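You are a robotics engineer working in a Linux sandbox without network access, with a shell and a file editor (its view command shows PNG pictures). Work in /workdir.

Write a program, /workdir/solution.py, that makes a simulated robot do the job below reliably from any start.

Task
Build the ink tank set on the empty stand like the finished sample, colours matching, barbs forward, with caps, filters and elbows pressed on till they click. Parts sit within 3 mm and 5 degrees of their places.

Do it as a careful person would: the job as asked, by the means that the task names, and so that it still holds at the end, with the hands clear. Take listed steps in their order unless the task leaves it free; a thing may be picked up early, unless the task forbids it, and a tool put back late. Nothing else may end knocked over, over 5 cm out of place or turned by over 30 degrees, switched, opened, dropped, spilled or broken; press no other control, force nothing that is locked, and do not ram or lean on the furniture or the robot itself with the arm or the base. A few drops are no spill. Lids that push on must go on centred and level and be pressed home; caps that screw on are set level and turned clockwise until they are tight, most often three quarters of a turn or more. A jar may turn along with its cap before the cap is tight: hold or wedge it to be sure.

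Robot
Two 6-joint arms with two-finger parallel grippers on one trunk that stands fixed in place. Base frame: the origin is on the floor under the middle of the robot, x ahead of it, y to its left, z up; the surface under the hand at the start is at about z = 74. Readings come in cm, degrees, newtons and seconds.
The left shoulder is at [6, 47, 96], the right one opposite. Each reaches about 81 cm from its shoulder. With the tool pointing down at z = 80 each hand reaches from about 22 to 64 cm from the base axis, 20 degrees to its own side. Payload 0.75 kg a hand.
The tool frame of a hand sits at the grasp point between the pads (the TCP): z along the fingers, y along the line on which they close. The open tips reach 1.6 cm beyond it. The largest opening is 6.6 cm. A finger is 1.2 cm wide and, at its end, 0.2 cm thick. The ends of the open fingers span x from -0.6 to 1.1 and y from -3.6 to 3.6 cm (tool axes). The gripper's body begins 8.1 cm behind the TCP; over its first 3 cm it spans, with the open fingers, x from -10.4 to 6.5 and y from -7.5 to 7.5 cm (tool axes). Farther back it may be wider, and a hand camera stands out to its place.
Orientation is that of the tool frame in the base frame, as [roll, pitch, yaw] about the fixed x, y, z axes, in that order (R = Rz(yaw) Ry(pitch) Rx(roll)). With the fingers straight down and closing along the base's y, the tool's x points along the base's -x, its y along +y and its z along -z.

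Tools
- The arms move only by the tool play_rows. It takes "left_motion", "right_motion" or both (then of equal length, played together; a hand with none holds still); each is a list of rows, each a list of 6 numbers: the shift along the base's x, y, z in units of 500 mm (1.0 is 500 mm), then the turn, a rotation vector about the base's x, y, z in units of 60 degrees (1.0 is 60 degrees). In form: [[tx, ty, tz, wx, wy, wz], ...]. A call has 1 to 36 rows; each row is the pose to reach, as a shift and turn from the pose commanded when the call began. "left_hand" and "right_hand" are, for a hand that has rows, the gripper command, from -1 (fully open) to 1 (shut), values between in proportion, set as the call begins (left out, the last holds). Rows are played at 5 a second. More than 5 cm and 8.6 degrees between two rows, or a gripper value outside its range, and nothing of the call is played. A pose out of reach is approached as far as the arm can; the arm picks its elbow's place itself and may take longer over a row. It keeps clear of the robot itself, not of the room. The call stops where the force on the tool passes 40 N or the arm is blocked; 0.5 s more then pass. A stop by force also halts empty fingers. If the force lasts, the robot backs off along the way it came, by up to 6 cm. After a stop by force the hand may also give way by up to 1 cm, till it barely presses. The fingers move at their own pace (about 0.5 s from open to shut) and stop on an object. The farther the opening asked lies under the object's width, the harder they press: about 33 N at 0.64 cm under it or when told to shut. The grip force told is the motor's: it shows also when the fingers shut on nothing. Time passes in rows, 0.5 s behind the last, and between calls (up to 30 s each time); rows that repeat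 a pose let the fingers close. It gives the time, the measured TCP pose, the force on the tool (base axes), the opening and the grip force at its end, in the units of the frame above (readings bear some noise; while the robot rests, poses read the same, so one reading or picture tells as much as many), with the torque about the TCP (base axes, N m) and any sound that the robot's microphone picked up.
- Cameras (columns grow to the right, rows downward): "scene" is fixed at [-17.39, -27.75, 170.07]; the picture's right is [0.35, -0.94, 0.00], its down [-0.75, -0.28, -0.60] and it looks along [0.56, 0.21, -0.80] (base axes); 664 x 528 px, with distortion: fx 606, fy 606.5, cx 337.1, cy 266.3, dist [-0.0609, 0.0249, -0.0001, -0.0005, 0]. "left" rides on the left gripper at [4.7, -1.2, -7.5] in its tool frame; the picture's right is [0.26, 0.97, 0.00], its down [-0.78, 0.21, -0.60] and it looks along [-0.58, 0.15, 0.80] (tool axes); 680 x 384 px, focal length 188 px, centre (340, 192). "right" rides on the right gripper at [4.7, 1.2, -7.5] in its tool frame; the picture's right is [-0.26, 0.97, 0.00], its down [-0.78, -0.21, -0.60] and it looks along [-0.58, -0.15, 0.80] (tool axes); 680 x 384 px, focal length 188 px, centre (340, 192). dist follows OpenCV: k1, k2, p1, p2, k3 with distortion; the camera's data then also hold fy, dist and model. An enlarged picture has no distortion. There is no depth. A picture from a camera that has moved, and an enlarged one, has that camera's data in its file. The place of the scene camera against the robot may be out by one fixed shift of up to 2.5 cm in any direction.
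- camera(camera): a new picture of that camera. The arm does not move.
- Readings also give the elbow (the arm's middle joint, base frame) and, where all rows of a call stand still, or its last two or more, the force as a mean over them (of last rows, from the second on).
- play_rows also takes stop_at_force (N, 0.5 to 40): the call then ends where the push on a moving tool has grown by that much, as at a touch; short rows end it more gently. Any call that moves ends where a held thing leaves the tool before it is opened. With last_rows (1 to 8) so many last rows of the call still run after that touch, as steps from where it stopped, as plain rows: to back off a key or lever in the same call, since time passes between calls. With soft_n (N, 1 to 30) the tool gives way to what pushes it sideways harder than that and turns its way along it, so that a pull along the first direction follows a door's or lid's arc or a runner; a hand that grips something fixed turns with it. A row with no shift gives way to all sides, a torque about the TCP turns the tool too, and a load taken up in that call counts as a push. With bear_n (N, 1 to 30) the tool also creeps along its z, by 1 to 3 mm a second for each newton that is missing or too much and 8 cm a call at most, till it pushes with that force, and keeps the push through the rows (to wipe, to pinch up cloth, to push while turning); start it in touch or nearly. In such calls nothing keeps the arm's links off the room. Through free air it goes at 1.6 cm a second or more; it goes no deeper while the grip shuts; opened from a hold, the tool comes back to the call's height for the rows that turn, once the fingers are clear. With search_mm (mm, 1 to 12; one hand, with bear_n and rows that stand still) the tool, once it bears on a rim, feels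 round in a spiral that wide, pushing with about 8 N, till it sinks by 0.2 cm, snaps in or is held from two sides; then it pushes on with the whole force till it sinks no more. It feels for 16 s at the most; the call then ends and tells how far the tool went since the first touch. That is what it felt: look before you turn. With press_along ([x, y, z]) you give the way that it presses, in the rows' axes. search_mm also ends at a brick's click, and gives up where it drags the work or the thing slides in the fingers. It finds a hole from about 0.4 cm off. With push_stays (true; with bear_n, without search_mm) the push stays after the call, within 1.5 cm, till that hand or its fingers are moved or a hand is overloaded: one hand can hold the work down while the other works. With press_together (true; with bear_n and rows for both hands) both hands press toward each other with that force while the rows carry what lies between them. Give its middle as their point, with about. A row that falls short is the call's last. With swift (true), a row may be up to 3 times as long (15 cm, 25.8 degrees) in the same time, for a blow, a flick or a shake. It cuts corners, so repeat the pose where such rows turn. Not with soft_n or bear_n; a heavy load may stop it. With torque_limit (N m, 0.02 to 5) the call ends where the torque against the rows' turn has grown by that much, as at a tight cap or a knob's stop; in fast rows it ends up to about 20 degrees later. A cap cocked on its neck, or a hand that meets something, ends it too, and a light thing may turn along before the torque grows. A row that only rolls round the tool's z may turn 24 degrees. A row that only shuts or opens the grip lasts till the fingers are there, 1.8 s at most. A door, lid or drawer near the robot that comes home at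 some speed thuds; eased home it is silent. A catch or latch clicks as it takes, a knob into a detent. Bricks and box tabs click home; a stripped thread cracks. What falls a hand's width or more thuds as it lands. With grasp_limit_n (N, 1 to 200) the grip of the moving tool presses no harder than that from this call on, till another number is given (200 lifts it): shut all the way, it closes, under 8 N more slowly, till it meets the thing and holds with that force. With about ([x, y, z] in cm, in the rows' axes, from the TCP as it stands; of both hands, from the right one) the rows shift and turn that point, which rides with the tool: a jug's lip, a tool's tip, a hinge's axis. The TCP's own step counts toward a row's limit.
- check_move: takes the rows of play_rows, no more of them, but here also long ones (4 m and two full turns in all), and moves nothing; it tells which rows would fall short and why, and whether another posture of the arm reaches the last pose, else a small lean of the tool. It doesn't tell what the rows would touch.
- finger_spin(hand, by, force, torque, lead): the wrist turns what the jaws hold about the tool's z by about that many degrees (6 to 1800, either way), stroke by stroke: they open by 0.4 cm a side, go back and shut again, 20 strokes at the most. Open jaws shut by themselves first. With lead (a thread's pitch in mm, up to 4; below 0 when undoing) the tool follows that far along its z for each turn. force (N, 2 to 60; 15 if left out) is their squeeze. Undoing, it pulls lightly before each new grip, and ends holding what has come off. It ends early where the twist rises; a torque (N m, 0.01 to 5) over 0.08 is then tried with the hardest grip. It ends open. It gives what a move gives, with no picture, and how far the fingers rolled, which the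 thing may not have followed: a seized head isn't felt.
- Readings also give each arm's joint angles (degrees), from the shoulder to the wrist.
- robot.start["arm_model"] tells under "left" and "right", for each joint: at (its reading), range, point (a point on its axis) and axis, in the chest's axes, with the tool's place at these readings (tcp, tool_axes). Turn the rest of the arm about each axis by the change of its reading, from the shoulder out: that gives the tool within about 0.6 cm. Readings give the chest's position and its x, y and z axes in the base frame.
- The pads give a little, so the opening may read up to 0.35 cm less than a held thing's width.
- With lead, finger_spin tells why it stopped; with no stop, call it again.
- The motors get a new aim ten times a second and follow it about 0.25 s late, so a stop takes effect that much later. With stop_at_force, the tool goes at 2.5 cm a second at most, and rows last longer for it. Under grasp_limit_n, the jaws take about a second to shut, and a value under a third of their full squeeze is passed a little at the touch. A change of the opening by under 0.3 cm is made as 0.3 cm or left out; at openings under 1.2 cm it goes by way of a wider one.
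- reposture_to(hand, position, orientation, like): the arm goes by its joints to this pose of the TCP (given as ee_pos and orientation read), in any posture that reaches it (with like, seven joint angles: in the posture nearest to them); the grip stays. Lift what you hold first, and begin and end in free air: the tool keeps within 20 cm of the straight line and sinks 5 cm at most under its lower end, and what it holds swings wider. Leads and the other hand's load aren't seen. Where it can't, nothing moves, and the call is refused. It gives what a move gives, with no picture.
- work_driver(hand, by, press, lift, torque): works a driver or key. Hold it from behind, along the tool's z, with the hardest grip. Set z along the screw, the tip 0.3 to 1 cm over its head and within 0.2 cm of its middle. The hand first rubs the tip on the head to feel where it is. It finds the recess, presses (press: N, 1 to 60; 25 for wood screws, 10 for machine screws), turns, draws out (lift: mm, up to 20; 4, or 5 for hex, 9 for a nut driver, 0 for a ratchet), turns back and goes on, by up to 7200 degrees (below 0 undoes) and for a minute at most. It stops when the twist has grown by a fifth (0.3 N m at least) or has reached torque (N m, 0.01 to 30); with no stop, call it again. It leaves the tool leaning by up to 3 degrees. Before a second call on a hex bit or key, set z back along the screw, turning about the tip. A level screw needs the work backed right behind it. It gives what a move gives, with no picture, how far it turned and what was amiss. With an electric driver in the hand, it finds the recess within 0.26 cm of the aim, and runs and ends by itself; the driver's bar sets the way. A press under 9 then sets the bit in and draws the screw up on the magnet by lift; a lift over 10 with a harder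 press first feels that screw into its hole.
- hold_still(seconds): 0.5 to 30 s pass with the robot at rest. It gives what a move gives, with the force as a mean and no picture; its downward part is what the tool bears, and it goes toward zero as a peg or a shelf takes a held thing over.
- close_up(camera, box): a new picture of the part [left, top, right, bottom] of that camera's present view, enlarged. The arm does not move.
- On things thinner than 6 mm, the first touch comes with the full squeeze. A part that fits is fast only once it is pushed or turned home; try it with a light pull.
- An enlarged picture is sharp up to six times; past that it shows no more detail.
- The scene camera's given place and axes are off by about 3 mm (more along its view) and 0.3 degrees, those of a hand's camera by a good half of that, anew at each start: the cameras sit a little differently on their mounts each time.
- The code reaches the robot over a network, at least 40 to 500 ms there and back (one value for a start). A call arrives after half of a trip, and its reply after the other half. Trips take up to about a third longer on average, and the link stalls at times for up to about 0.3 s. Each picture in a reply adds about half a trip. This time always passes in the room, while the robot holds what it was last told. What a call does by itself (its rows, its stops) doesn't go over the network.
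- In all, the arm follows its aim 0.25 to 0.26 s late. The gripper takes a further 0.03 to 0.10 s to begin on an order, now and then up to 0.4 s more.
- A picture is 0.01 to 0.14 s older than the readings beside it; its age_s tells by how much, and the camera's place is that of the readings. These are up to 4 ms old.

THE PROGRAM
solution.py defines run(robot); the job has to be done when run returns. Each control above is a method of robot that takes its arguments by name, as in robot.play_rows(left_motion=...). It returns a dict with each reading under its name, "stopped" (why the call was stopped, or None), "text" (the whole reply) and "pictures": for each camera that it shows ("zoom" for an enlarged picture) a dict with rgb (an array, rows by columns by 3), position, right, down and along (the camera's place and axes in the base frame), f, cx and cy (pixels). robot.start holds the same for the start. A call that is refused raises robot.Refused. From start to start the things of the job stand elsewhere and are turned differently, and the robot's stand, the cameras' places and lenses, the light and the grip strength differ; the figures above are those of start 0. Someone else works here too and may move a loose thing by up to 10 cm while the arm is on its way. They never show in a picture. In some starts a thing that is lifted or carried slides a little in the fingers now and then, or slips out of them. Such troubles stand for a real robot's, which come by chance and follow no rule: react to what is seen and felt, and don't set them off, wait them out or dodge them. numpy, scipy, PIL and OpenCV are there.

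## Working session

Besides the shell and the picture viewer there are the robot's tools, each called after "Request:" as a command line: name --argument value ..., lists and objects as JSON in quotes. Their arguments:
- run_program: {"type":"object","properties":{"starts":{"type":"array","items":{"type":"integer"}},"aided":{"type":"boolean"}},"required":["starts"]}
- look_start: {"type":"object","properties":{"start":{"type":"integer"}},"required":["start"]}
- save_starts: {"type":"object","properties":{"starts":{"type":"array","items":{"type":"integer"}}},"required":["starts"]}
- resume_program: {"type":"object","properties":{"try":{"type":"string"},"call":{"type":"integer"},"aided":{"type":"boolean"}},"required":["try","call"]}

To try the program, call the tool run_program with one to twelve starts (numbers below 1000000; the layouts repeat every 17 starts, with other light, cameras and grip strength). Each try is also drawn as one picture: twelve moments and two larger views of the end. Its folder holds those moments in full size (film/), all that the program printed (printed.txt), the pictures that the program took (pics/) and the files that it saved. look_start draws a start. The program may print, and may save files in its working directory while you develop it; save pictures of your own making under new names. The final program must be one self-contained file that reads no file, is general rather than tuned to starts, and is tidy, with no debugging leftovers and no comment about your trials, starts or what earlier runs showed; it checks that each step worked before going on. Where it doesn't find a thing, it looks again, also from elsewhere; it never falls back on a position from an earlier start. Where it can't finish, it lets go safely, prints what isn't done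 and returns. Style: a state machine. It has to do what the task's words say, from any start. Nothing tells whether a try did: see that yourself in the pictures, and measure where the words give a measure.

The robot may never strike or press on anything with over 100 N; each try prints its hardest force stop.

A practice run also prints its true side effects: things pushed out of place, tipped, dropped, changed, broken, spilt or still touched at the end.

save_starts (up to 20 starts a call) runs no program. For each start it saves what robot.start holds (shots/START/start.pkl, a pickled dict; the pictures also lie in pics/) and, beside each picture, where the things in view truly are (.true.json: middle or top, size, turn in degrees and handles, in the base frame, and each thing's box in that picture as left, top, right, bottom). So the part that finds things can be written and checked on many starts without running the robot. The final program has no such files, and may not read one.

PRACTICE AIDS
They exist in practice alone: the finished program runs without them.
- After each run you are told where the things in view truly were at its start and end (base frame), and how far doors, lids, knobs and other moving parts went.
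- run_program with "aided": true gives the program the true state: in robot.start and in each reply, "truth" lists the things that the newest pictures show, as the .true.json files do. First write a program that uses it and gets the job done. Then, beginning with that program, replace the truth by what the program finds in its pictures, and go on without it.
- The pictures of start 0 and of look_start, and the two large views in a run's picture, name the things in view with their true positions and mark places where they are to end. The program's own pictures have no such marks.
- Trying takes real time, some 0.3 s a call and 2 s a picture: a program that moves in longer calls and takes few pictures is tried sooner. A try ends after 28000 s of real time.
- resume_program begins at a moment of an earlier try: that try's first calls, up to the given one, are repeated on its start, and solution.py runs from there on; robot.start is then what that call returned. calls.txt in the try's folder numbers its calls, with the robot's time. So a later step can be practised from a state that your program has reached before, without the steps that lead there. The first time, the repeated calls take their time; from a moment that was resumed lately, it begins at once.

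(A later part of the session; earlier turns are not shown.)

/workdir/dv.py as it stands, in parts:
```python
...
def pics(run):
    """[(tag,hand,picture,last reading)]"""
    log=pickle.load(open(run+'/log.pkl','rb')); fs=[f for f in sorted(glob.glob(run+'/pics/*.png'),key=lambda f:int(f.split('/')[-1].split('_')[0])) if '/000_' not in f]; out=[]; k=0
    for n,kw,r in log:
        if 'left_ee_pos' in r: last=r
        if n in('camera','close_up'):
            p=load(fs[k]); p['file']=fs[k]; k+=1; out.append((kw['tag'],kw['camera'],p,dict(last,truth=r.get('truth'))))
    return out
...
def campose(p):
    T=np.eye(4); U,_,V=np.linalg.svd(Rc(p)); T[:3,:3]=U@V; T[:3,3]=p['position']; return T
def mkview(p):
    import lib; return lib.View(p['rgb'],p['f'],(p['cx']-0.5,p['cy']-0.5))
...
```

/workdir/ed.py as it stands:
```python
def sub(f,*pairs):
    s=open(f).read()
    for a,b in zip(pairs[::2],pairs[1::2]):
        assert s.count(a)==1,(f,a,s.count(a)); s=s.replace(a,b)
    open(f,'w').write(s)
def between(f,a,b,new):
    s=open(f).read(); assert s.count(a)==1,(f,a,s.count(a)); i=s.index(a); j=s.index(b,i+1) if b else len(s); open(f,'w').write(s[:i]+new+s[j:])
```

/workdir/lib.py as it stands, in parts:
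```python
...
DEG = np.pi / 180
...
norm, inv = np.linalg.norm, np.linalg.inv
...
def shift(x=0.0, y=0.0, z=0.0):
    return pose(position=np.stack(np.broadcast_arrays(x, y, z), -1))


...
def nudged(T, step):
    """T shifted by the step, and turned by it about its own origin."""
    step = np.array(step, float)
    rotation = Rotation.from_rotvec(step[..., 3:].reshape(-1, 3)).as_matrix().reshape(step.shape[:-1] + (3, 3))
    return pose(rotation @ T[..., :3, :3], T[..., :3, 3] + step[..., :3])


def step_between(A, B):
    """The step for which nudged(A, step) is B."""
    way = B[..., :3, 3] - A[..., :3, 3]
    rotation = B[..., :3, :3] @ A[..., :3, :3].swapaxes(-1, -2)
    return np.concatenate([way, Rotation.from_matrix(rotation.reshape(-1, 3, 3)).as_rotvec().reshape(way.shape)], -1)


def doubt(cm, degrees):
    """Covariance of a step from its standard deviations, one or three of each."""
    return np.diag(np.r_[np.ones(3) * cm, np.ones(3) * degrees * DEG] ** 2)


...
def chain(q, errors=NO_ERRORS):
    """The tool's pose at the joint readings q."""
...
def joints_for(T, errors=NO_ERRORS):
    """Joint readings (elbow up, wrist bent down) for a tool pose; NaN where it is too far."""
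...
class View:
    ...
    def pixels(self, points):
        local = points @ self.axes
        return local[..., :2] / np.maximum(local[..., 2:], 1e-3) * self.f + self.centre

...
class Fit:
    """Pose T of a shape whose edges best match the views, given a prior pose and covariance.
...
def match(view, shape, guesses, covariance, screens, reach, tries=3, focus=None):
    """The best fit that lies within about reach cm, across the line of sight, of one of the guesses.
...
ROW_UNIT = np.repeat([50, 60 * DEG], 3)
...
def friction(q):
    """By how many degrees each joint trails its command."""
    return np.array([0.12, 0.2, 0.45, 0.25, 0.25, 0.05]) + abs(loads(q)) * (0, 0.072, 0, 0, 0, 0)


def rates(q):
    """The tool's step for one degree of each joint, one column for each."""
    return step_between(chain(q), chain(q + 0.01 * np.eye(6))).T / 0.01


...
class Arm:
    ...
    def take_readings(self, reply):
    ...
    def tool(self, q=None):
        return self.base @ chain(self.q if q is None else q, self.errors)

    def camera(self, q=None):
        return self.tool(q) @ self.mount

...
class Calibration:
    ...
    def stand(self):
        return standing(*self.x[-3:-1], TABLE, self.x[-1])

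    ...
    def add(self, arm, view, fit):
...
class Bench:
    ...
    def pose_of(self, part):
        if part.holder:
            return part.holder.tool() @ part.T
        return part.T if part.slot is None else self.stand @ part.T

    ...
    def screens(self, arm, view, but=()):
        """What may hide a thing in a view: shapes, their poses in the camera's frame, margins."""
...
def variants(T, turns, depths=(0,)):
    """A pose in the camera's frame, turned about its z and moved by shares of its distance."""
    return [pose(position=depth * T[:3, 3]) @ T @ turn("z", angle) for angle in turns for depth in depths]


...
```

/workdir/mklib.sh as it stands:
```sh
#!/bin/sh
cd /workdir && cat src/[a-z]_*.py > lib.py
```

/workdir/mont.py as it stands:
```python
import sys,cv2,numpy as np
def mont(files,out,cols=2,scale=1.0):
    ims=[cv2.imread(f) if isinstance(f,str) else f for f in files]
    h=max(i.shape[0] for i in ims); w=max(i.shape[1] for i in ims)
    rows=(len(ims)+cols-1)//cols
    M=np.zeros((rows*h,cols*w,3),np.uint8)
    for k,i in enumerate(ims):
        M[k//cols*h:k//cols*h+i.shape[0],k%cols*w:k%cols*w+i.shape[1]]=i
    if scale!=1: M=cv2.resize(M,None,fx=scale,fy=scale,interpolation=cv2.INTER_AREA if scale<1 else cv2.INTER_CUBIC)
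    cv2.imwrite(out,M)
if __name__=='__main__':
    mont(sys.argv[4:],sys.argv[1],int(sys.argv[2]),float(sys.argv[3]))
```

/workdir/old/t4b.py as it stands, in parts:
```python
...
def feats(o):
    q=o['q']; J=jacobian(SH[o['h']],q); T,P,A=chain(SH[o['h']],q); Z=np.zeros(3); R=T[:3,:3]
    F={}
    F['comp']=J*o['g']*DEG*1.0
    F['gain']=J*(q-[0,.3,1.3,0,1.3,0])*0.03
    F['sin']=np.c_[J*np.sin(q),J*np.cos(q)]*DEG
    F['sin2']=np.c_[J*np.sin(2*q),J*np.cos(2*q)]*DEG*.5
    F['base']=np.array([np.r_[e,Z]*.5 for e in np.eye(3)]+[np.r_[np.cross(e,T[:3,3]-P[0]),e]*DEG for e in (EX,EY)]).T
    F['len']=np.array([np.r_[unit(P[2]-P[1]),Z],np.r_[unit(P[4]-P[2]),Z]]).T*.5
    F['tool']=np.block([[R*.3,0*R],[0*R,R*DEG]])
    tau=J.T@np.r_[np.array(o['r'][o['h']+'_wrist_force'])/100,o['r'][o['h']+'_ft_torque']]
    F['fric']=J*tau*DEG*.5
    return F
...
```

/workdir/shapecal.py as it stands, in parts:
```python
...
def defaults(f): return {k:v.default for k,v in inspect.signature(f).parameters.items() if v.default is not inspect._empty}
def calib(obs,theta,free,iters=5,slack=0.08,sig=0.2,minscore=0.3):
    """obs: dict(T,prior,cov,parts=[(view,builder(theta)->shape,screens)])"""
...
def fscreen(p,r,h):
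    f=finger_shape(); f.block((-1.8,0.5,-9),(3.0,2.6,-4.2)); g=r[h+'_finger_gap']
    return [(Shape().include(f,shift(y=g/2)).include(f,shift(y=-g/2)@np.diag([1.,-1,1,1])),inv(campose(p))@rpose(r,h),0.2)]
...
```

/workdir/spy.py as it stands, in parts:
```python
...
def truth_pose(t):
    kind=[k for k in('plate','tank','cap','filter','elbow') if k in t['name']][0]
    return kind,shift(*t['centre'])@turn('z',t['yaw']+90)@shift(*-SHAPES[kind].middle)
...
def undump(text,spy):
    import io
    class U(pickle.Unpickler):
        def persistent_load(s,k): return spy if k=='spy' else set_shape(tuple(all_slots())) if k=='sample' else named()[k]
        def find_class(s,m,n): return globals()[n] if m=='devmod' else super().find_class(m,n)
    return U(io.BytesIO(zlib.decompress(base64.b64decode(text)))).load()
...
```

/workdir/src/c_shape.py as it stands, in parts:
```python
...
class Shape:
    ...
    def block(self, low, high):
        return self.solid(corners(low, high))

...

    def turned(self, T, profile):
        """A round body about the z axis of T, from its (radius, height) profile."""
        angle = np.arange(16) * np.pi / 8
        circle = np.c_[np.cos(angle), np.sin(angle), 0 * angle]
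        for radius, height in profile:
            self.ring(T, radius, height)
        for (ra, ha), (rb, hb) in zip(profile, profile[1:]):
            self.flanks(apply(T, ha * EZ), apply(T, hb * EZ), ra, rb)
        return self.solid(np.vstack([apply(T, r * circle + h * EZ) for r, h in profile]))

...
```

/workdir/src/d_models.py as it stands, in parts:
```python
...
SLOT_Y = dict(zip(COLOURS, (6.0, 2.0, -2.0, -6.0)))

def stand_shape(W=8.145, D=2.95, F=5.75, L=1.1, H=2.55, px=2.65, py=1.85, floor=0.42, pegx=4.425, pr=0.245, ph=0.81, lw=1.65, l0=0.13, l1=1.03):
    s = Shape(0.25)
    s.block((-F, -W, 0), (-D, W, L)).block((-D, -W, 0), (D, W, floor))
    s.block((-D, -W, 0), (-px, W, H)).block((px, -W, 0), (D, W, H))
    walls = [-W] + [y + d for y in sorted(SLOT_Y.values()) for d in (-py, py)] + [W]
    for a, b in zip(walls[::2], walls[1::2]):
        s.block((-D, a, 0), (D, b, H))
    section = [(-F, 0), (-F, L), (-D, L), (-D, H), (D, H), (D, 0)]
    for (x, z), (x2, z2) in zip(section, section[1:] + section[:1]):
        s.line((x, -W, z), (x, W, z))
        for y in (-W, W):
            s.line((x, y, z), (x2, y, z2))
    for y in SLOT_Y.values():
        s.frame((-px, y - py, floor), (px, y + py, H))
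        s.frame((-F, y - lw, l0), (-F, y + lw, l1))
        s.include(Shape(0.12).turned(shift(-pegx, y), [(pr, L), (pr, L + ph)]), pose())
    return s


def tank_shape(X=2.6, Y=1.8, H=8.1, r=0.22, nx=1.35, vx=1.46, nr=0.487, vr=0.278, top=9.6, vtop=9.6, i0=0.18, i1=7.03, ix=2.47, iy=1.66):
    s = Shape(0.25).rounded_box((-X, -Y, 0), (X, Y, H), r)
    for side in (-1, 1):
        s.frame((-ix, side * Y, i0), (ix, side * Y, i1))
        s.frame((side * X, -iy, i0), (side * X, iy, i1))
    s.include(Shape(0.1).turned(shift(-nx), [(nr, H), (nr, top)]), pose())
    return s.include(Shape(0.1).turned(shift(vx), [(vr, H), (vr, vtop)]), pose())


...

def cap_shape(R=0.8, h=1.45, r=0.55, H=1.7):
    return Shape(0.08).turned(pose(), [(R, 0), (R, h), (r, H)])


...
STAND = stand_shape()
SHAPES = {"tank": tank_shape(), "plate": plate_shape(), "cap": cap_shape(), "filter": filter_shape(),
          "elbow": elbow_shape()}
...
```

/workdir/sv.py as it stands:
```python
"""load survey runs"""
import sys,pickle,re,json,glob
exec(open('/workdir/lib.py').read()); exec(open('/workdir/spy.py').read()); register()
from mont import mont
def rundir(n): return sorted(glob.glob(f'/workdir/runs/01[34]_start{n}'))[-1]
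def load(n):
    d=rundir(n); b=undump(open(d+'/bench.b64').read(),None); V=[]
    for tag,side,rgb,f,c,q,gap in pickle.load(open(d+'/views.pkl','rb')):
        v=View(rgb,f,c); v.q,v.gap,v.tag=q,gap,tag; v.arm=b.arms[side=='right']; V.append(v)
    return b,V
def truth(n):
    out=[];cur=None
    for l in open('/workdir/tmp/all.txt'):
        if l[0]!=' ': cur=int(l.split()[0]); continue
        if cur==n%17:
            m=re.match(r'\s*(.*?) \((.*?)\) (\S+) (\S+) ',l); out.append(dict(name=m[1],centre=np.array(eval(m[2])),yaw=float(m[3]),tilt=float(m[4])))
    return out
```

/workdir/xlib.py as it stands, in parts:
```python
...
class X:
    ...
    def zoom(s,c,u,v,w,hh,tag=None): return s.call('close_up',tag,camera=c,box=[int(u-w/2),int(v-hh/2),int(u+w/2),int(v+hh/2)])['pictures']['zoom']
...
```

View /workdir/tmp/a.png

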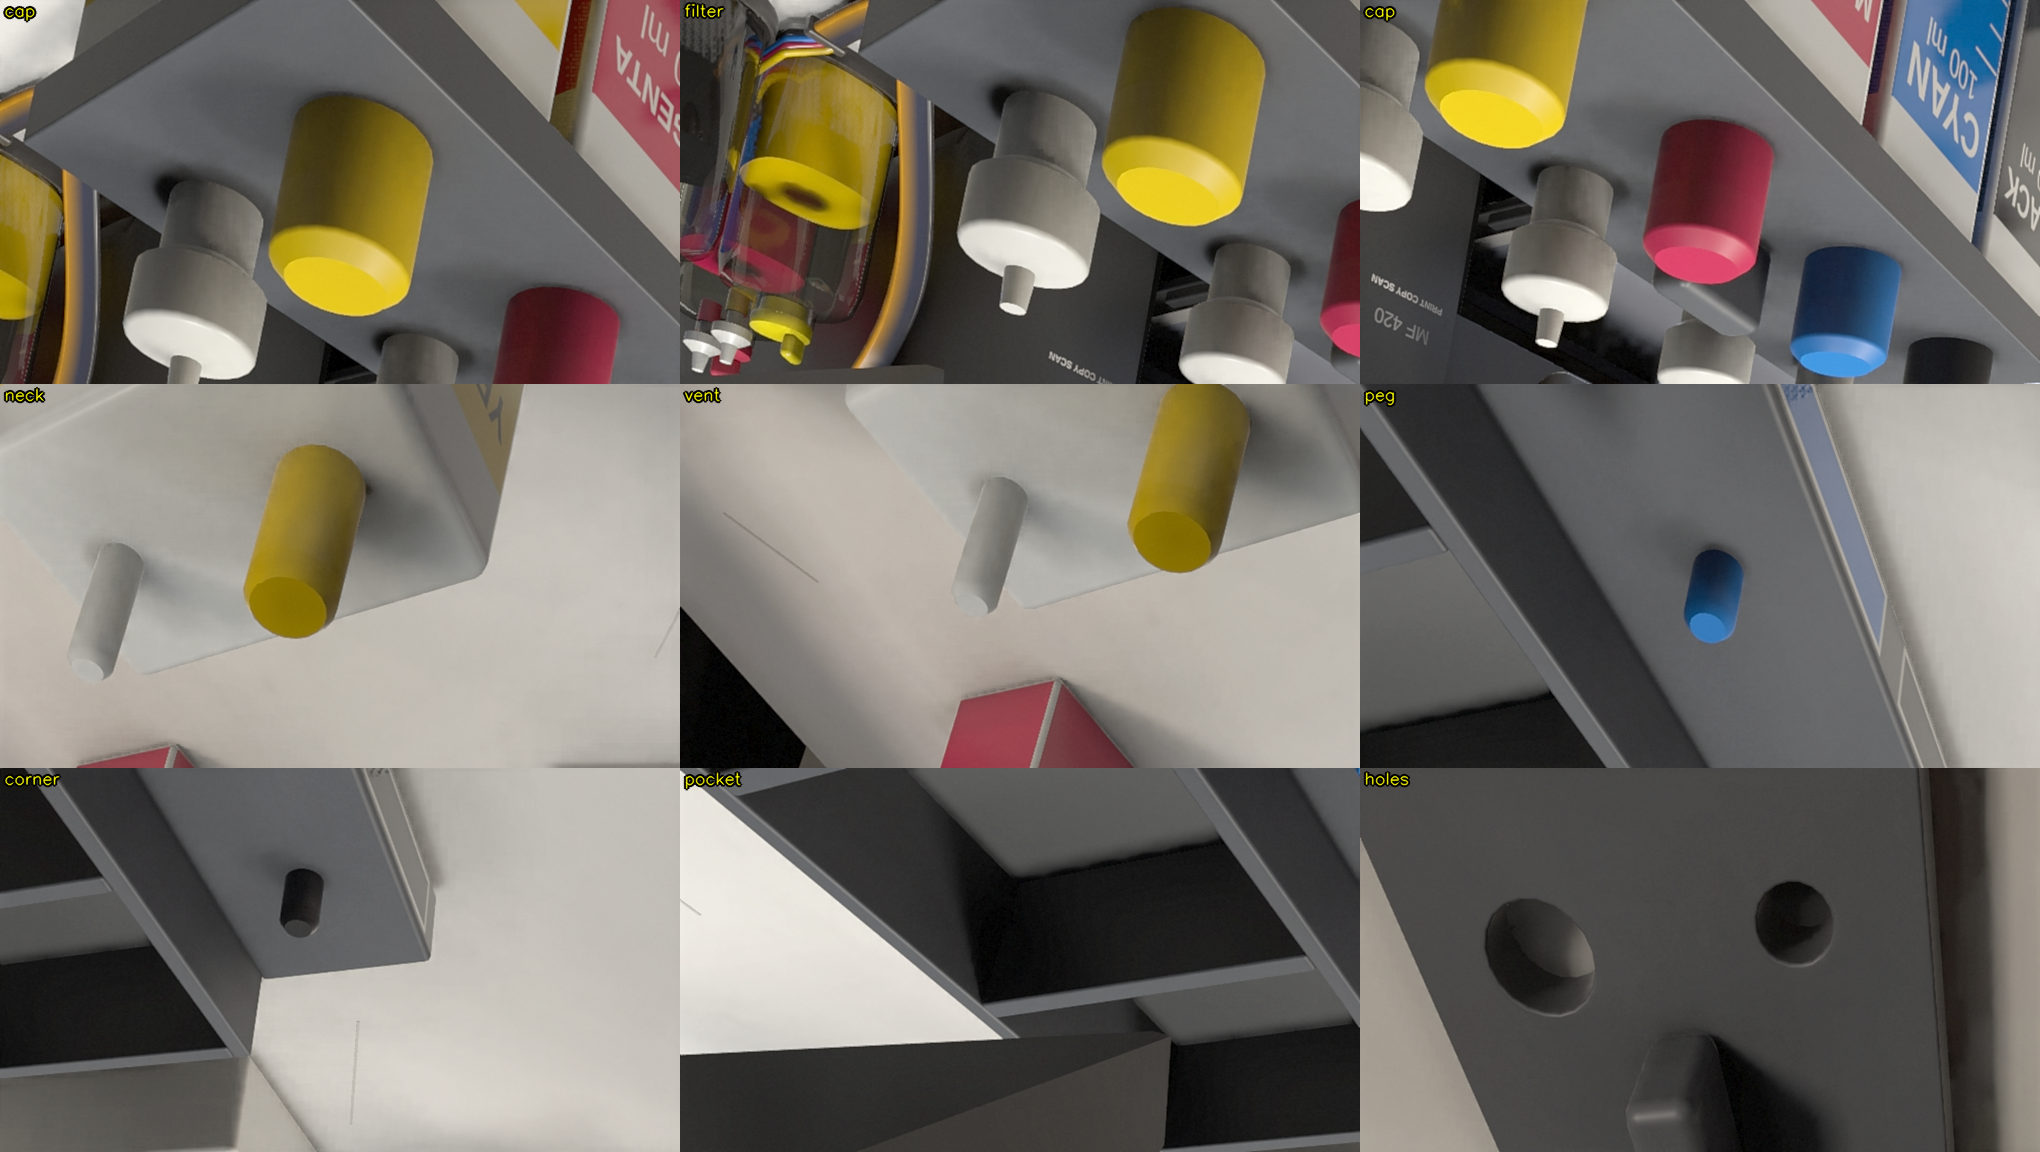

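```bash
cd /workdir; python3 - <<'E'
from ed import *
sub('src/c_shape.py','''    def turned(self, T, profile):
        """A round body about the z axis of T, from its (radius, height) profile."""''','''    def turned(self, T, profile, smooth=()):
        """A round body about the z axis of T, from its (radius, height) profile; smooth corners show no edge."""''',
'for radius, height in profile:\n            self.ring','for radius, height in np.delete(profile, np.array(smooth, int), 0):\n            self.ring')
between('src/d_models.py','def stand_shape','    s = Shape(0.25)\n    s.block((-F','def stand_shape(W=8.145, D=2.95, F=5.75, L=1.4, H=2.8, px=2.65, py=1.85, floor=0.6, pegx=4.425, pr=0.25, pt=0.17, ph=2.2, lw=1.65, l0=0.35, l1=1.28):\n')
sub('src/d_models.py','Shape(0.12).turned(shift(-pegx, y), [(pr, L), (pr, L + ph)])','Shape(0.12).turned(shift(-pegx, y), [(pr, L), (pr, ph - 0.16), (pt, ph)], [1])',
'nr=0.487, vr=0.278,','nr=0.5, vr=0.28, nt=0.42, vt=0.2,','[(nr, H), (nr, top)]','[(nr, H), (nr, top - 0.16), (nt, top)], [1]','[(vr, H), (vr, vtop)]','[(vr, H), (vr, vtop - 0.16), (vt, vtop)], [1]',
'R=0.8, h=1.45, r=0.55, H=1.7','R=0.8, h=1.5, r=0.62, H=1.7')
E
./mklib.sh; cat > t13.py <<'E'
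from shapecal import *
import sv,lib,os
def fromrun(run,name,minf=0):
    out=[]
    for n,nm,T,f,c,q,gap in pickle.load(open(f'runs/{run}/fits.pkl','rb')):
        if nm!=name: continue
        p=load(f'runs/{run}/pics/{n:03d}_zoom'); st=[l for l in open(f'runs/{run}/states.txt') if int(l.split()[0])<n][-1]; b=sv.undump(st.split()[2],None)
        a=min(b.bench.arms,key=lambda a:norm(a.camera(q)[:3,3]-p['position'])); v=mkview(p); v.q=q; v.gap=gap
        W=a.camera(q)@T; but=[x for x in b.bench.parts if x.kind.name==name and norm((b.bench.pose_of(x) if not x.holder else a.tool(q)@x.T)[:2,3]-W[:2,3])<1.5]
        out.append((v,T,b.bench.screens(a,v,but),b))
    return out
if __name__=='__main__':
  obs=[]
  for n in range(0,17):
    b,V=sv.load(n)
    for v in [v for v in V if v.tag=='stand'][n%2::2]:
        v.__class__=lib.View; scr=b.screens(v.arm,v); T=inv(v.arm.camera(v.q))@b.stand@shift(z=-.25); T=Fit([v],STAND,T,T,doubt(.5,2),scr,.2).T
        obs.append(dict(T=T,prior=T,cov=doubt(1,3),parts=[(v,stand_shape,scr)]))
  th=defaults(stand_shape); calib(obs,th,list(th),5,.12)
  for name,f,fixed in (('tank',tank_shape,('X',)),('elbow',elbow_shape,('R',))):
    obs=[dict(T=T,prior=T,cov=doubt(1,3),parts=[(v,f,scr)]) for run in ('015_start5','015_start2','015_start9') for v,T,scr,b in fromrun(run,name)]
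    th=defaults(f); calib(obs,th,[k for k in th if k not in fixed],5,.08)
E
python3 t13.py 2>&1 | cut -c1-420 | grep -v '^ '
```

```text
scores [0.68 0.7  0.75 0.76 0.81 0.74 0.7  0.79 0.79 0.76 0.75 0.76 0.69 0.77 0.73 0.76 0.78 0.8  0.75 0.73 0.76 0.77 0.78 0.77 0.8  0.78 0.78 0.79 0.76 0.74 0.63 0.77 0.77 0.77 0.77 0.75 0.73 0.73 0.6
W=8.135(0.002), D=2.944(0.002), F=5.783(0.003), L=1.117(0.005), H=2.554(0.005), px=2.647(0.002), py=1.855(0.001), floor=0.424(0.006), pegx=4.437(0.003), pr=0.249(0.002), pt=0.205(0.002), ph=1.966(0.006), lw=1.658(0.003), l0=0.165(0.005), l1=1.048(0.005)
Traceback (most recent call last):
FileNotFoundError: [Errno 2] No such file or directory: 'runs/015_start5/pics/037_zoom.json'
```

```bash
cd /workdir; ls runs/015_start5/pics/*.png | sed 's/.*\///' | head -30 | tr '\n' ' '; ls runs/015_start5/ | head -8 | tr '\n' ' '; sed -n 34,38p runs/015_start5/calls.txt | cut -c1-100;  ls runs/015_start5/pics/*.png | wc -l
```

```text
000_left.png 000_right.png 000_scene.png 003_zoom.png 006_zoom.png 008_zoom.png 011_zoom.png 013_zoom.png 016_zoom.png 018_zoom.png 021_zoom.png 025_zoom.png 028_zoom.png 030_zoom.png 033_zoom.png 035_zoom.png 038_zoom.png 040_zoom.png 043_zoom.png 047_zoom.png 050_zoom.png 055_zoom.png 058_zoom.png 059_zoom.png 061_zoom.png 062_zoom.png 065_zoom.png 066_zoom.png 088_zoom.png 090_zoom.png calls.txt d0037_tank.jpg d0039_tank.jpg d0043_tank.jpg d0045_set.jpg d0046_tank.jpg d0048_set.jpg d0049_tank.jpg 34 65.2 s close_up
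35 70.0 s play_rows
36 74.3 s play_rows
37 74.6 s close_up
38 76.8 s play_rows
62
```

```bash
cd /workdir; python3 - <<'E'
from ed import *
between('src/d_models.py','def stand_shape','    for (x, z), (x2, z2)','''def stand_shape(W=8.14, D=2.945, F=5.78, B=0.2, L=1.317, H=2.754, px=2.65, py=1.853, floor=0.62, pegx=4.437, pr=0.25, pt=0.2, ph=2.166, lw=1.658, l0=0.365, l1=1.248):
    s = Shape(0.25)
    s.block((-F, -W, B), (-D, W, L)).block((-D, -W, B), (D, W, floor))
    s.block((-D, -W, B), (-px, W, H)).block((px, -W, B), (D, W, H))
    walls = [-W] + [y + d for y in sorted(SLOT_Y.values()) for d in (-py, py)] + [W]
    for a, b in zip(walls[::2], walls[1::2]):
        s.block((-D, a, B), (D, b, H))
    section = [(-F, B), (-F, L), (-D, L), (-D, H), (D, H), (D, B)]
''')
sub('t13.py',"p=load(f'runs/{run}/pics/{n:03d}_zoom')","p=load(files[n])","    out=[]\n","""    out=[]; log=pickle.load(open(f'runs/{run}/log.pkl','rb')); n0=int(open(f'runs/{run}/states.txt').readline().split()[0])
    files=dict(zip([n0+i for i,l in enumerate(log) if l[0]=='close_up'],sorted(glob.glob(f'runs/{run}/pics/*zoom.png'),key=lambda f:int(f.split('/')[-1].split('_')[0]))))
""","for n in range(0,17):","for n in ():","th=defaults(stand_shape); calib(obs,th,list(th),5,.12)","")
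E
./mklib.sh; cat >> t13.py <<'E'
  for name,f,fixed in (('cap',cap_shape,('R',)),('filter',filter_shape,('R',))):
    obs=[]
    for r in ('runs/005_start0','runs/005_start15'):
      for t,h,p,l in pics(r):
        if name not in t: continue
        v=mkview(p); B=inv(campose(p)); Ts=[B@sv.truth_pose(x)[1] for x in l['truth'] if x['name']==t]; T=min(Ts,key=lambda T:norm(v.pixels(T[:3,3])-v.size/2)); scr=fscreen(p,l,h)
        F=match(v,SHAPES[name],variants(T,(0,),(0,-.1,.1,-.2,.2)),doubt(2,4),scr,3); obs.append(dict(T=F.T,prior=F.T,cov=doubt(1,3),parts=[(v,f,scr)]))
    th=defaults(f); calib(obs,th,[k for k in th if k not in fixed],5,.08)
E
python3 t13.py 2>&1 | cut -c1-420 | grep -v '^ '
```

```text
scores [0.85 0.89 0.91 0.85 0.86 0.86 0.75 0.77 0.7  0.68 0.75 0.71 0.73 0.67 0.76 0.77 0.74 0.71 0.74 0.7  0.75 0.78 0.78 0.83 0.72 0.73 0.76 0.78 0.74]
Y=1.796(0.004), H=8.083(0.029), r=0.217(0.008), nx=1.355(0.007), vx=1.445(0.013), nr=0.492(0.003), vr=0.273(0.004), nt=0.407(0.004), vt=0.194(0.007), top=9.678(0.032), vtop=9.685(0.033), i0=0.174(0.014), i1=7.027(0.029), ix=2.456(0.005), iy=1.656(0.005)
scores [0.76 0.74 0.74 0.78 0.7  0.67 0.56 0.75 0.76 0.74 0.77 0.7  0.81 0.8  0.7  0.74 0.71 0.73 0.81 0.81 0.73 0.69 0.79 0.8  0.81 0.86 0.67 0.58 0.67]
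h=0.911(0.015), c=0.651(0.003), c0=0.815(0.016), H=2.052(0.018), r=0.226(0.014), bz=1.445(0.018), br=0.243(0.002), b1=1.248(0.007), b2=1.758(0.009), r1=0.298(0.002), r2=0.181(0.003)
scores [0.65 0.66 0.63 0.69 0.56 0.71]
h=1.451(0.018), r=0.593(0.004), H=1.673(0.018)
scores [0.54 0.61 0.64 0.7 ]
r0=0.594(0.031), h0=1.008(0.097), h1=1.876(0.092), h3=2.086(0.097), n0=0.204(0.008), nr=0.166(0.005), H=2.576(0.098)
```

```bash
cd /workdir; cat > jl.py <<'E'
from sv import *
def joints_log(run,side):
    log=pickle.load(open(f'runs/{run}/log.pkl','rb')); a=Arm.__new__(Arm); a.side=side; s=log[0][2]; a.base=shift(*np.add(s["chest position"], s["arm_model"][side]["point"][1])); a.take_readings(s); C=chain(a.q); out={0:(a.q,a.q[None])}
    for i,(n,kw,r) in enumerate(log):
        if side+'_motion' in kw:
            P=nudged(C,np.array(kw[side+'_motion'])*ROW_UNIT); C=P[-1]; a.take_readings(r); out[i]=(a.q,joints_for(P))
            if r['stopped']: C=chain(a.q)
    return out
if __name__=='__main__':
    J=joints_log(sys.argv[1],sys.argv[2]); a,b=map(int,sys.argv[3:5]); q0=None
    for i,(q,A) in J.items():
        if a<=i<=b:
            q0=q if q0 is None else q0; print(i,len(A),'q',q-q0,'cmd',A[-1]-q0,'amp',np.ptp(A,axis=0)[:5]/2)
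    print(q0,friction(q0))
E
python3 jl.py 015_start2 left 68 83;  python3 jl.py 015_start5 left 97 109
```

```text
68 5 q [0. 0. 0. 0. 0. 0.] cmd [ 0.01 -1.21  3.01  0.15 -4.06 -0.05] amp [0.13 0.46 0.57 0.11 1.03]
69 1 q [-0.06 -0.04  0.29  0.04 -0.39 -0.16] cmd [-0.06 -2.17  2.8  -0.06 -3.93 -0.22] amp [0. 0. 0. 0. 0.]
70 4 q [ 0.18 -0.04  0.02 -0.29 -0.27  0.29] cmd [ 0.47 -1.15  1.78 -0.4  -3.43  0.31] amp [0.16 0.29 0.29 0.05 0.21]
71 1 q [ 0.17 -0.    0.11 -0.19 -0.42  0.21] cmd [ 0.24 -2.12  2.47 -0.26 -3.92  0.18] amp [0. 0. 0. 0. 0.]
72 4 q [ 0.38 -0.07 -0.69  0.06  0.27  0.34] cmd [ 0.58 -1.09  1.43  0.22 -3.14  0.4 ] amp [0.08 0.34 0.23 0.07 0.22]
73 1 q [ 0.38  0.02 -1.61  0.03  1.01  0.4 ] cmd [ 0.45 -2.05  1.78  0.03 -3.37  0.29] amp [0. 0. 0. 0. 0.]
74 4 q [ 0.39  0.06 -1.06 -0.16  0.33  0.4 ] cmd [ 0.6  -1.18  2.28 -0.34 -3.59  0.48] amp [0.04 0.29 0.31 0.08 0.23]
75 1 q [ 0.38  0.15 -1.69 -0.18  1.01  0.43] cmd [ 0.47 -1.9   1.62 -0.14 -3.33  0.39] amp [0. 0. 0. 0. 0.]
76 4 q [ 0.4   0.2  -0.58  0.12  0.11  0.7 ] cmd [ 0.61 -1.83  2.39  0.21 -3.57  0.53] amp [0.03 0.03 0.31 0.04 0.22]
77 1 q [ 0.41  0.2  -0.56  0.1   0.34  0.71] cmd [ 0.48 -1.78  2.03  0.04 -3.44  0.59] amp [0. 0. 0. 0. 0.]
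78 10 q [ 0.24  0.31 -0.92  0.14  0.5   0.59] cmd [ 0.44 -1.65  1.79  0.04 -3.33  0.56] amp [0.26 0.91 1.64 0.07 0.74]
79 10 q [ 0.4   0.32 -1.3   0.13  0.51  0.75] cmd [ 0.51 -1.67  1.82  0.03 -3.35  0.63] amp [0.26 0.92 1.66 0.07 0.75]
80 4 q [ 0.41  0.3  -0.99 -0.3   0.51  0.61] cmd [ 0.57 -2.72  2.24 -0.36 -3.44  0.31] amp [0.02 0.34 0.15 0.05 0.04]
81 1 q [ 0.44  0.27 -1.08 -0.3   0.79  0.53] cmd [ 0.49 -1.76  1.77 -0.24 -3.14  0.42] amp [0. 0. 0. 0. 0.]
82 10 q [ 0.45  0.54 -1.7  -0.28  1.01  0.71] cmd [ 0.53 -1.63  1.53 -0.25 -3.04  0.48] amp [0.26 0.92 1.66 0.07 0.75]
83 6 q [ 0.41  0.56 -0.88 -0.06  0.41  0.64] cmd [ 0.53  0.14  1.71 -0.25 -3.11  0.47] amp [0.   0.59 0.06 0.   0.02]
[-52.94  60.09  43.73   9.15  68.98 126.77] [0.12 0.94 0.45 0.25 0.25 0.05]
97 5 q [0. 0. 0. 0. 0. 0.] cmd [-0.05  1.53 -2.93  0.17  1.67  0.17] amp [0.07 0.62 0.6  0.27 0.81]
98 1 q [-0.01  0.15 -0.61 -0.28  0.51  0.29] cmd [-0.16  0.38 -2.82  0.12  1.63  0.04] amp [0. 0. 0. 0. 0.]
99 10 q [ 0.02  0.28 -0.88 -0.57  0.72  0.51] cmd [-0.18  0.6  -3.21  0.06  1.79  0.14] amp [0.25 1.03 1.86 0.28 0.74]
100 10 q [ 0.02  0.32 -1.39 -0.5   0.83  0.58] cmd [-0.18  0.85 -3.67 -0.02  1.96  0.29] amp [0.25 1.03 1.88 0.28 0.75]
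101 4 q [ 0.01  0.36 -0.15 -0.08  0.21  0.28] cmd [-0.3   1.83 -3.37 -0.06  2.04  0.41] amp [0.01 0.22 0.14 0.02 0.06]
102 1 q [ 0.01  0.36 -0.97 -0.31  0.86  0.48] cmd [-0.17  0.87 -3.5  -0.14  2.11  0.41] amp [0. 0. 0. 0. 0.]
103 10 q [-0.07  0.79 -1.7  -0.57  1.25  0.6 ] cmd [-0.25  1.2  -4.12 -0.22  2.38  0.53] amp [0.25 1.05 1.91 0.28 0.77]
104 10 q [-0.1   0.79 -2.14 -0.58  1.49  0.8 ] cmd [-0.24  1.3  -4.29 -0.25  2.44  0.6 ] amp [0.25 1.07 1.96 0.28 0.79]
105 4 q [-0.09  0.79 -1.65 -0.59  1.1   0.58] cmd [-0.08  0.26 -4.25 -0.28  2.43  0.6 ] amp [0.02 0.31 0.35 0.04 0.26]
106 1 q [-0.08  0.72 -1.17 -0.49  0.86  0.28] cmd [-0.23  1.29 -4.92 -0.58  2.88  0.69] amp [0. 0. 0. 0. 0.]
107 10 q [-0.1   0.77 -2.4  -0.79  1.6   0.8 ] cmd [-0.18  1.37 -5.06 -0.62  2.9   0.77] amp [0.25 1.06 1.92 0.28 0.77]
108 4 q [-0.1   0.71 -1.79 -0.79  1.42  0.79] cmd [-0.05  0.14 -3.96 -0.21  2.22  0.53] amp [0.03 0.39 0.43 0.1  0.3 ]
109 1 q [-0.1   0.67 -1.74 -0.79  1.27  0.48] cmd [-0.2   1.14 -4.72 -0.61  2.83  0.72] amp [0. 0. 0. 0. 0.]
[-45.7   55.14  45.86  33.89  54.65 -62.  ] [0.12 0.95 0.45 0.25 0.25 0.05]
```

```bash
cd /workdir; cat > t14.py <<'E'
from jl import *
J=joints_log('015_start2','left')
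for i,(q,A) in J.items():
    if i<69 or i>91 and i<135: print(i,len(A),q.round(),(A[-1]-q).round(1),(step_between(chain(q),chain(A[-1]))/[1,1,1,DEG,DEG,DEG]).round(1))
E
python3 t14.py
```

```text
0 1 [-61.  22.  62.  -0.  97. -61.] [0. 0. 0. 0. 0. 0.] [0. 0. 0. 0. 0. 0.]
2 7 [-56.  18.  80.  13.  67. -44.] [-0.1 -0.5  0.   0.9 -0.1 -0.7] [ 0.2  0.1  0.5 -0.2 -1.   0.4]
4 1 [-56.  18.  80.  14.  67. -44.] [-0.1 -0.5 -0.2  0.7  0.3 -0.7] [ 0.   0.1  0.5 -0.1 -0.7  0.5]
6 1 [-56.  18.  80.  14.  67. -44.] [-0.1 -0.5 -0.2  0.7  0.2 -0.7] [ 0.1  0.   0.5 -0.2 -0.7  0.4]
8 17 [-16.  34.  63. -36.  82.  87.] [-0.1 -0.7  1.   0.2 -2.3  1. ] [ 0.4 -0.1  0.1 -0.2 -2.2  0.3]
10 9 [-36.  11. 108. -25.  30.  44.] [-0.8 -0.8  0.5  2.5 -2.1 -2.6] [ 0.1 -0.2  0.5 -0.  -2.   0.8]
numpy/linalg/_linalg.py:2431: RuntimeWarning: invalid value encountered in det
  r = _umath_linalg.det(a, signature=signature)
Traceback (most recent call last):
  File "/workdir/t14.py", line 4, in <module>
    if i<69 or i>91 and i<135: print(i,len(A),q.round(),(A[-1]-q).round(1),(step_between(chain(q),chain(A[-1]))/[1,1,1,DEG,DEG,DEG]).round(1))
                                                                            ~~~~~~~~~~~~^^^^^^^^^^^^^^^^^^^^^^^
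  File "<string>", line 62, in step_between
  File "scipy/spatial/transform/_rotation.pyx", line 1159, in scipy.spatial.transform._rotation.Rotation.from_matrix
numpy.linalg.LinAlgError: SVD did not converge
```

```bash
cd /workdir; sed -i 's/out\[i\]=(a.q,joints_for(P))/out[i]=(a.q,P if raw else joints_for(P))/; s/def joints_log(run,side)/def joints_log(run,side,raw=False)/; s/out={0:(a.q,a.q\[None\])}/out={}/' jl.py; cat > t14.py <<'E'
from jl import *
J=joints_log('015_start2','left',True); log=pickle.load(open('runs/015_start2/log.pkl','rb'))
for i,(q,P) in J.items():
    if 8<i<70 or i>82 and i<132: print(i,len(P),log[i][2]['time'],q.round(),(joints_for(P[-1])-q).round(1),(step_between(chain(q),P[-1])/[1,1,1,DEG,DEG,DEG]).round(1),log[i][2]['left_ft_torque'])
E
python3 t14.py
```

```text
10 9 17.5 [-36.  11. 108. -25.  30.  44.] [-0.8 -0.8  0.5  2.5 -2.1 -2.6] [ 0.1 -0.2  0.5 -0.  -2.   0.8] [0.0, 0.12, 0.02]
12 16 21.9 [-69.  55.  15.  28. 108. -76.] [nan nan nan nan nan nan] [-0.1 -0.1  0.1 -0.2  0.1  0.5] [-0.09, 0.03, -0.07]
14 13 25.6 [-49.  -6. 117.   6.  34. -11.] [-0.4 -0.5  0.6  1.9 -0.8 -1.9] [ 0.   0.1  0.2 -0.3 -1.   0.4] [0.1, 0.06, -0.02]
16 10 28.7 [-37.  38.  54. -12.  77.  46.] [-0.4 -0.8  1.2  1.  -1.9 -0.1] [ 0.2 -0.1  0.1 -0.1 -1.8  0. ] [-0.07, -0.02, 0.04]
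18 17 33.1 [ -1. -20. 108.   1.  92.  -0.] [-1.  -0.3  1.   1.2 -0.7 -1.2] [-0.1 -0.  -0.4  1.2  0.   0.2] [-0.02, -0.1, -0.04]
57 36 109.8 [-68.  56.  52.   6.  66. 143.] [ 0.4 -0.7  2.2 -0.4 -3.4  0.1] [ 0.3 -0.1 -0.3 -1.9 -0.3  0.1] [0.1, 0.07, 0.02]
59 4 111.5 [-68.  55.  55.   6.  61. 143.] [ 0.3 -2.5  2.3 -0.4 -3.7  0.1] [ 0.4 -0.7  1.6 -3.8 -1.  -0. ] [-0.09, 0.04, 0.02]
61 5 113.4 [-68.  56.  56.   7.  58. 141.] [ 0.2 -0.4  1.9 -0.5 -3.3  0.4] [ 0.  -0.2 -0.4 -1.8 -0.2 -0.4] [0.09, 0.06, 0.03]
62 1 114.7 [-68.  56.  56.   7.  58. 141.] [ 0.2 -1.4  1.4 -0.6 -3.   0.3] [ 0.3 -0.7  0.8 -3.  -0.5 -0.1] [-0.11, -0.02, -0.01]
63 5 116.3 [-68.  55.  56.   6.  60. 142.] [ 0.2 -2.5  1.5 -0.4 -3.3  0.2] [ 0.4 -1.   1.9 -4.1 -1.1 -0.1] [-0.07, -0.07, -0.04]
65 14 120.4 [-52.  59.  42.   9.  72. 127.] [-0.2 -1.4  2.9  0.2 -4.4 -0.5] [ 0.2 -0.6  0.1 -2.3 -1.8 -0.3] [0.06, 0.11, 0.05]
68 5 122.6 [-53.  60.  44.   9.  69. 127.] [ 0.  -1.2  3.   0.2 -4.1 -0. ] [ 0.2 -0.3 -0.2 -1.8 -1.3 -0.6] [0.04, 0.07, 0.01]
69 1 123.4 [-53.  60.  44.   9.  69. 127.] [ 0.  -2.1  2.5 -0.1 -3.5 -0.1] [ 0.3 -0.6  1.  -2.6 -1.7 -0.5] [-0.13, -0.01, -0.03]
83 6 144.5 [-53.  61.  43.   9.  69. 127.] [ 0.1 -0.4  2.6 -0.2 -3.5 -0.2] [ 0.1 -0.1 -0.8 -1.3 -0.5 -0.2] [-0.11, -0.1, -0.03]
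84 26 150.3 [-52.  60.  43.   9.  69. 127.] [ 0.1 -0.5  2.  -0.1 -2.9 -0.2] [ 0.1 -0.2 -0.5 -1.2 -0.7 -0.1] [-0.01, -0.05, -0.01]
87 6 152.5 [-53.  60.  44.   9.  68. 127.] [ 0.  -0.6  3.  -0.3 -3.4 -0.1] [-0.1 -0.  -0.9 -1.1 -0.2 -0.3] [0.12, 0.05, 0.02]
88 6 154.3 [-53.  60.  44.   9.  68. 127.] [ 0.1  0.1  3.2 -0.4 -3.  -0.3] [-0.4  0.4 -1.7 -0.1  0.7  0. ] [0.07, -0.09, -0.01]
89 6 156.2 [-53.  59.  46.   9.  67. 127.] [ 0.1  1.   2.9 -0.7 -2.4  0.1] [-0.7  0.6 -2.6  0.7  1.6 -0.1] [0.0, -0.08, 0.01]
90 6 158.0 [-52.  59.  47.   9.  66. 127.] [ 0.1  1.   3.1 -0.9 -2.6 -0.1] [-0.8  0.7 -2.7  0.7  1.7  0. ] [-0.46, -0.08, -0.15]
91 6 159.8 [-52.  59.  48.   9.  65. 127.] [ 0.   2.   3.6 -1.  -1.9 -0. ] [-1.4  1.3 -4.   2.3  3.1  0.1] [0.01, -0.13, -0.04]
93 2 161.0 [-52.  59.  48.   9.  65. 127.] [ 0.  -1.9  2.5  0.  -3.9 -0.1] [ 0.4 -0.6  0.8 -2.7 -1.8 -0.4] [0.0, 0.02, 0.03]
94 1 162.4 [-52.  59.  48.   9.  66. 127.] [ 0.1 -1.9  2.6  0.1 -3.9 -0.3] [ 0.4 -0.5  0.8 -2.6 -1.8 -0.2] [-0.08, -0.07, -0.02]
95 6 164.2 [-52.  57.  48.   9.  69. 127.] [ 0.  -3.3  3.3 -0.2 -4.1 -0.1] [ 0.4 -0.6  1.8 -3.5 -2.2 -0.5] [-0.13, -0.1, -0.03]
98 32 172.2 [ -3. -17. 105.   2.  95.  -2.] [-0.4 -0.9  1.5  0.9 -1.  -0.9] [-0.3  0.1 -0.4  0.9 -0.4  0.5] [0.04, -0.08, 0.01]
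119 23 209.0 [-65.  51.  61.  -0.  67. -33.] [-0.   1.6 -1.7  0.4  0.9 -0.4] [ 0.2 -0.1 -0.7  0.8 -0.1  0.2] [0.1, 0.09, -0.01]
121 4 210.7 [-64.  53.  59.  -1.  67. -32.] [-0.2  1.3 -2.3  0.7  0.6 -0.6] [ 0.3 -0.6 -0.1 -0.2 -0.8  0.1] [0.07, 0.02, -0.03]
123 5 212.6 [-64.  54.  60.  -0.  65. -32.] [-0.3  1.6 -2.4  0.6  1.4 -0.4] [ 0.1 -0.3 -0.4  0.8 -0.3 -0.1] [-0.02, 0.03, 0.01]
124 4 214.0 [-64.  55.  59.  -1.  66. -32.] [-0.2  1.5 -3.   0.3  1.5 -0.5] [ 0.2 -0.6 -0.   0.2 -0.3  0.2] [-0.1, -0.08, -0.01]
125 1 215.4 [-64.  55.  59.  -1.  66. -32.] [-0.3  0.6 -2.3  0.8  1.2 -0.6] [ 0.3 -0.6  0.6 -0.2 -0.8  0. ] [0.11, 0.02, -0.02]
126 5 217.0 [-64.  54.  57.  -1.  68. -32.] [-0.3 -0.7 -2.3  0.7  0.9 -0.6] [ 0.4 -1.   1.9 -1.6 -1.5  0. ] [-0.07, -0.06, -0.04]
128 31 224.3 [-47.  61.  37.  -1.  84. 136.] [ 0.1 -1.7  3.6 -0.3 -4.4  0.4] [ 0.3 -0.3 -0.1 -2.  -1.5 -0.2] [0.12, 0.05, -0.03]
131 4 226.4 [-47.  55.  49.  -0.  74. 136.] [ 0.  -2.9  2.9 -0.4 -3.8  0.5] [ 0.4 -0.5  1.4 -3.  -2.3 -0.3] [0.06, 0.11, 0.02]
```

```bash
cd /workdir; cat > t14.py <<'E'
from jl import *
def tau(q,r,h): return (rates(q)/DEG*np.repeat([.01,1],3)[:,None]).T@-np.r_[r[h+'_wrist_force'],r[h+'_ft_torque']]
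if __name__=='__main__':
  J=joints_log('015_start2','left'); log=pickle.load(open('runs/015_start2/log.pkl','rb'))
  for i,(q,P) in J.items():
    if 67<i<95: print(i,len(P),(q-J[68][0])[:5],(P[-1]-q-[0,-2,3,0,-3.8,0])[:5],tau(q,log[i][2],'left')[:5])
E
python3 t14.py
```

```text
68 5 [0. 0. 0. 0. 0.] [ 0.01  0.79  0.01  0.15 -0.26] [ 0.28  0.39  0.08  0.1  -0.15]
69 1 [-0.06 -0.04  0.29  0.04 -0.39] [ 0.   -0.13 -0.48 -0.11  0.26] [ 0.41 -0.96 -0.42  0.23  0.11]
70 4 [ 0.18 -0.04  0.02 -0.29 -0.27] [ 0.28  0.89 -1.23 -0.11  0.64] [ 0.07  0.88  0.83 -0.    0.37]
71 1 [ 0.17 -0.    0.11 -0.19 -0.42] [ 0.07 -0.12 -0.64 -0.07  0.3 ] [ 0.13  0.54  1.66 -0.02  1.45]
72 4 [ 0.38 -0.07 -0.69  0.06  0.27] [ 0.2   0.98 -0.88  0.16  0.39] [ 0.08  0.3  -0.29  0.07 -0.53]
73 1 [ 0.38  0.02 -1.61  0.03  1.01] [ 0.07 -0.08  0.39 -0.   -0.57] [-0.28 -1.64 -2.49  0.04 -1.81]
74 4 [ 0.39  0.06 -1.06 -0.16  0.33] [ 0.2   0.76  0.34 -0.18 -0.13] [ 0.12  1.56  1.1  -0.07  0.33]
75 1 [ 0.38  0.15 -1.69 -0.18  1.01] [ 0.09 -0.04  0.31  0.03 -0.54] [-0.08 -1.42 -2.    0.06 -1.39]
76 4 [ 0.4   0.2  -0.58  0.12  0.11] [ 0.21 -0.03 -0.03  0.1   0.12] [0.3  0.65 1.59 0.04 1.33]
77 1 [ 0.41  0.2  -0.56  0.1   0.34] [ 0.07  0.02 -0.41 -0.06  0.02] [-0.58 -1.89 -2.14  0.06 -1.27]
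78 10 [ 0.24  0.31 -0.92  0.14  0.5 ] [ 0.2   0.03 -0.29 -0.1  -0.03] [-0.   -1.46 -1.66  0.13 -1.02]
79 10 [ 0.4   0.32 -1.3   0.13  0.51] [ 0.11  0.02  0.12 -0.09 -0.06] [-0.03  0.02  0.53 -0.    0.52]
80 4 [ 0.41  0.3  -0.99 -0.3   0.51] [ 0.16 -1.02  0.23 -0.06 -0.15] [ 0.02  0.87  2.45 -0.16  2.14]
81 1 [ 0.44  0.27 -1.08 -0.3   0.79] [ 0.06 -0.03 -0.15  0.06 -0.13] [-0.19 -0.96 -1.55  0.02 -1.15]
82 10 [ 0.45  0.54 -1.7  -0.28  1.01] [ 0.08 -0.17  0.23  0.02 -0.25] [ 0.07 -0.03  0.08  0.01  0.1 ]
83 6 [ 0.41  0.56 -0.88 -0.06  0.41] [ 0.12  1.58 -0.41 -0.18  0.28] [-0.21  2.35 -0.13 -0.13 -1.31]
84 26 [ 0.46  0.29 -0.33 -0.17 -0.2 ] [ 0.07  1.52 -1.   -0.08  0.9 ] [-0.12  3.72  1.81 -0.24  0.02]
87 6 [ 0.41  0.15 -0.    0.03 -0.5 ] [ 0.05  1.42 -0.04 -0.32  0.41] [-0.15  7.73  5.51 -0.51  1.82]
88 6 [ 0.43 -0.15  0.6   0.01 -1.01] [ 0.08  2.07  0.22 -0.43  0.84] [ 0.3   8.39  5.22 -0.46  1.23]
89 6 [ 0.42 -0.78  1.87  0.01 -1.94] [ 0.11  3.02 -0.11 -0.72  1.38] [-0.06 11.5   8.1  -0.7   2.67]
90 6 [ 0.47 -0.77  3.23 -0.09 -2.57] [ 0.07  3.02  0.08 -0.85  1.24] [1.51 9.12 6.62 0.1  2.52]
91 6 [ 0.57 -1.21  4.42 -0.29 -3.79] [ 0.03  4.04  0.57 -0.97  1.89] [ 0.22 16.62 11.8  -0.94  3.87]
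93 2 [ 0.52 -1.17  4.2  -0.18 -3.5 ] [ 0.05  0.13 -0.46  0.01 -0.14] [ 0.36  2.14 -0.06  0.1  -1.08]
94 1 [ 0.51 -1.2   4.05 -0.14 -3.15] [ 0.09  0.1  -0.38  0.05 -0.07] [ 0.08 -1.44 -2.08  0.14 -1.34]
```

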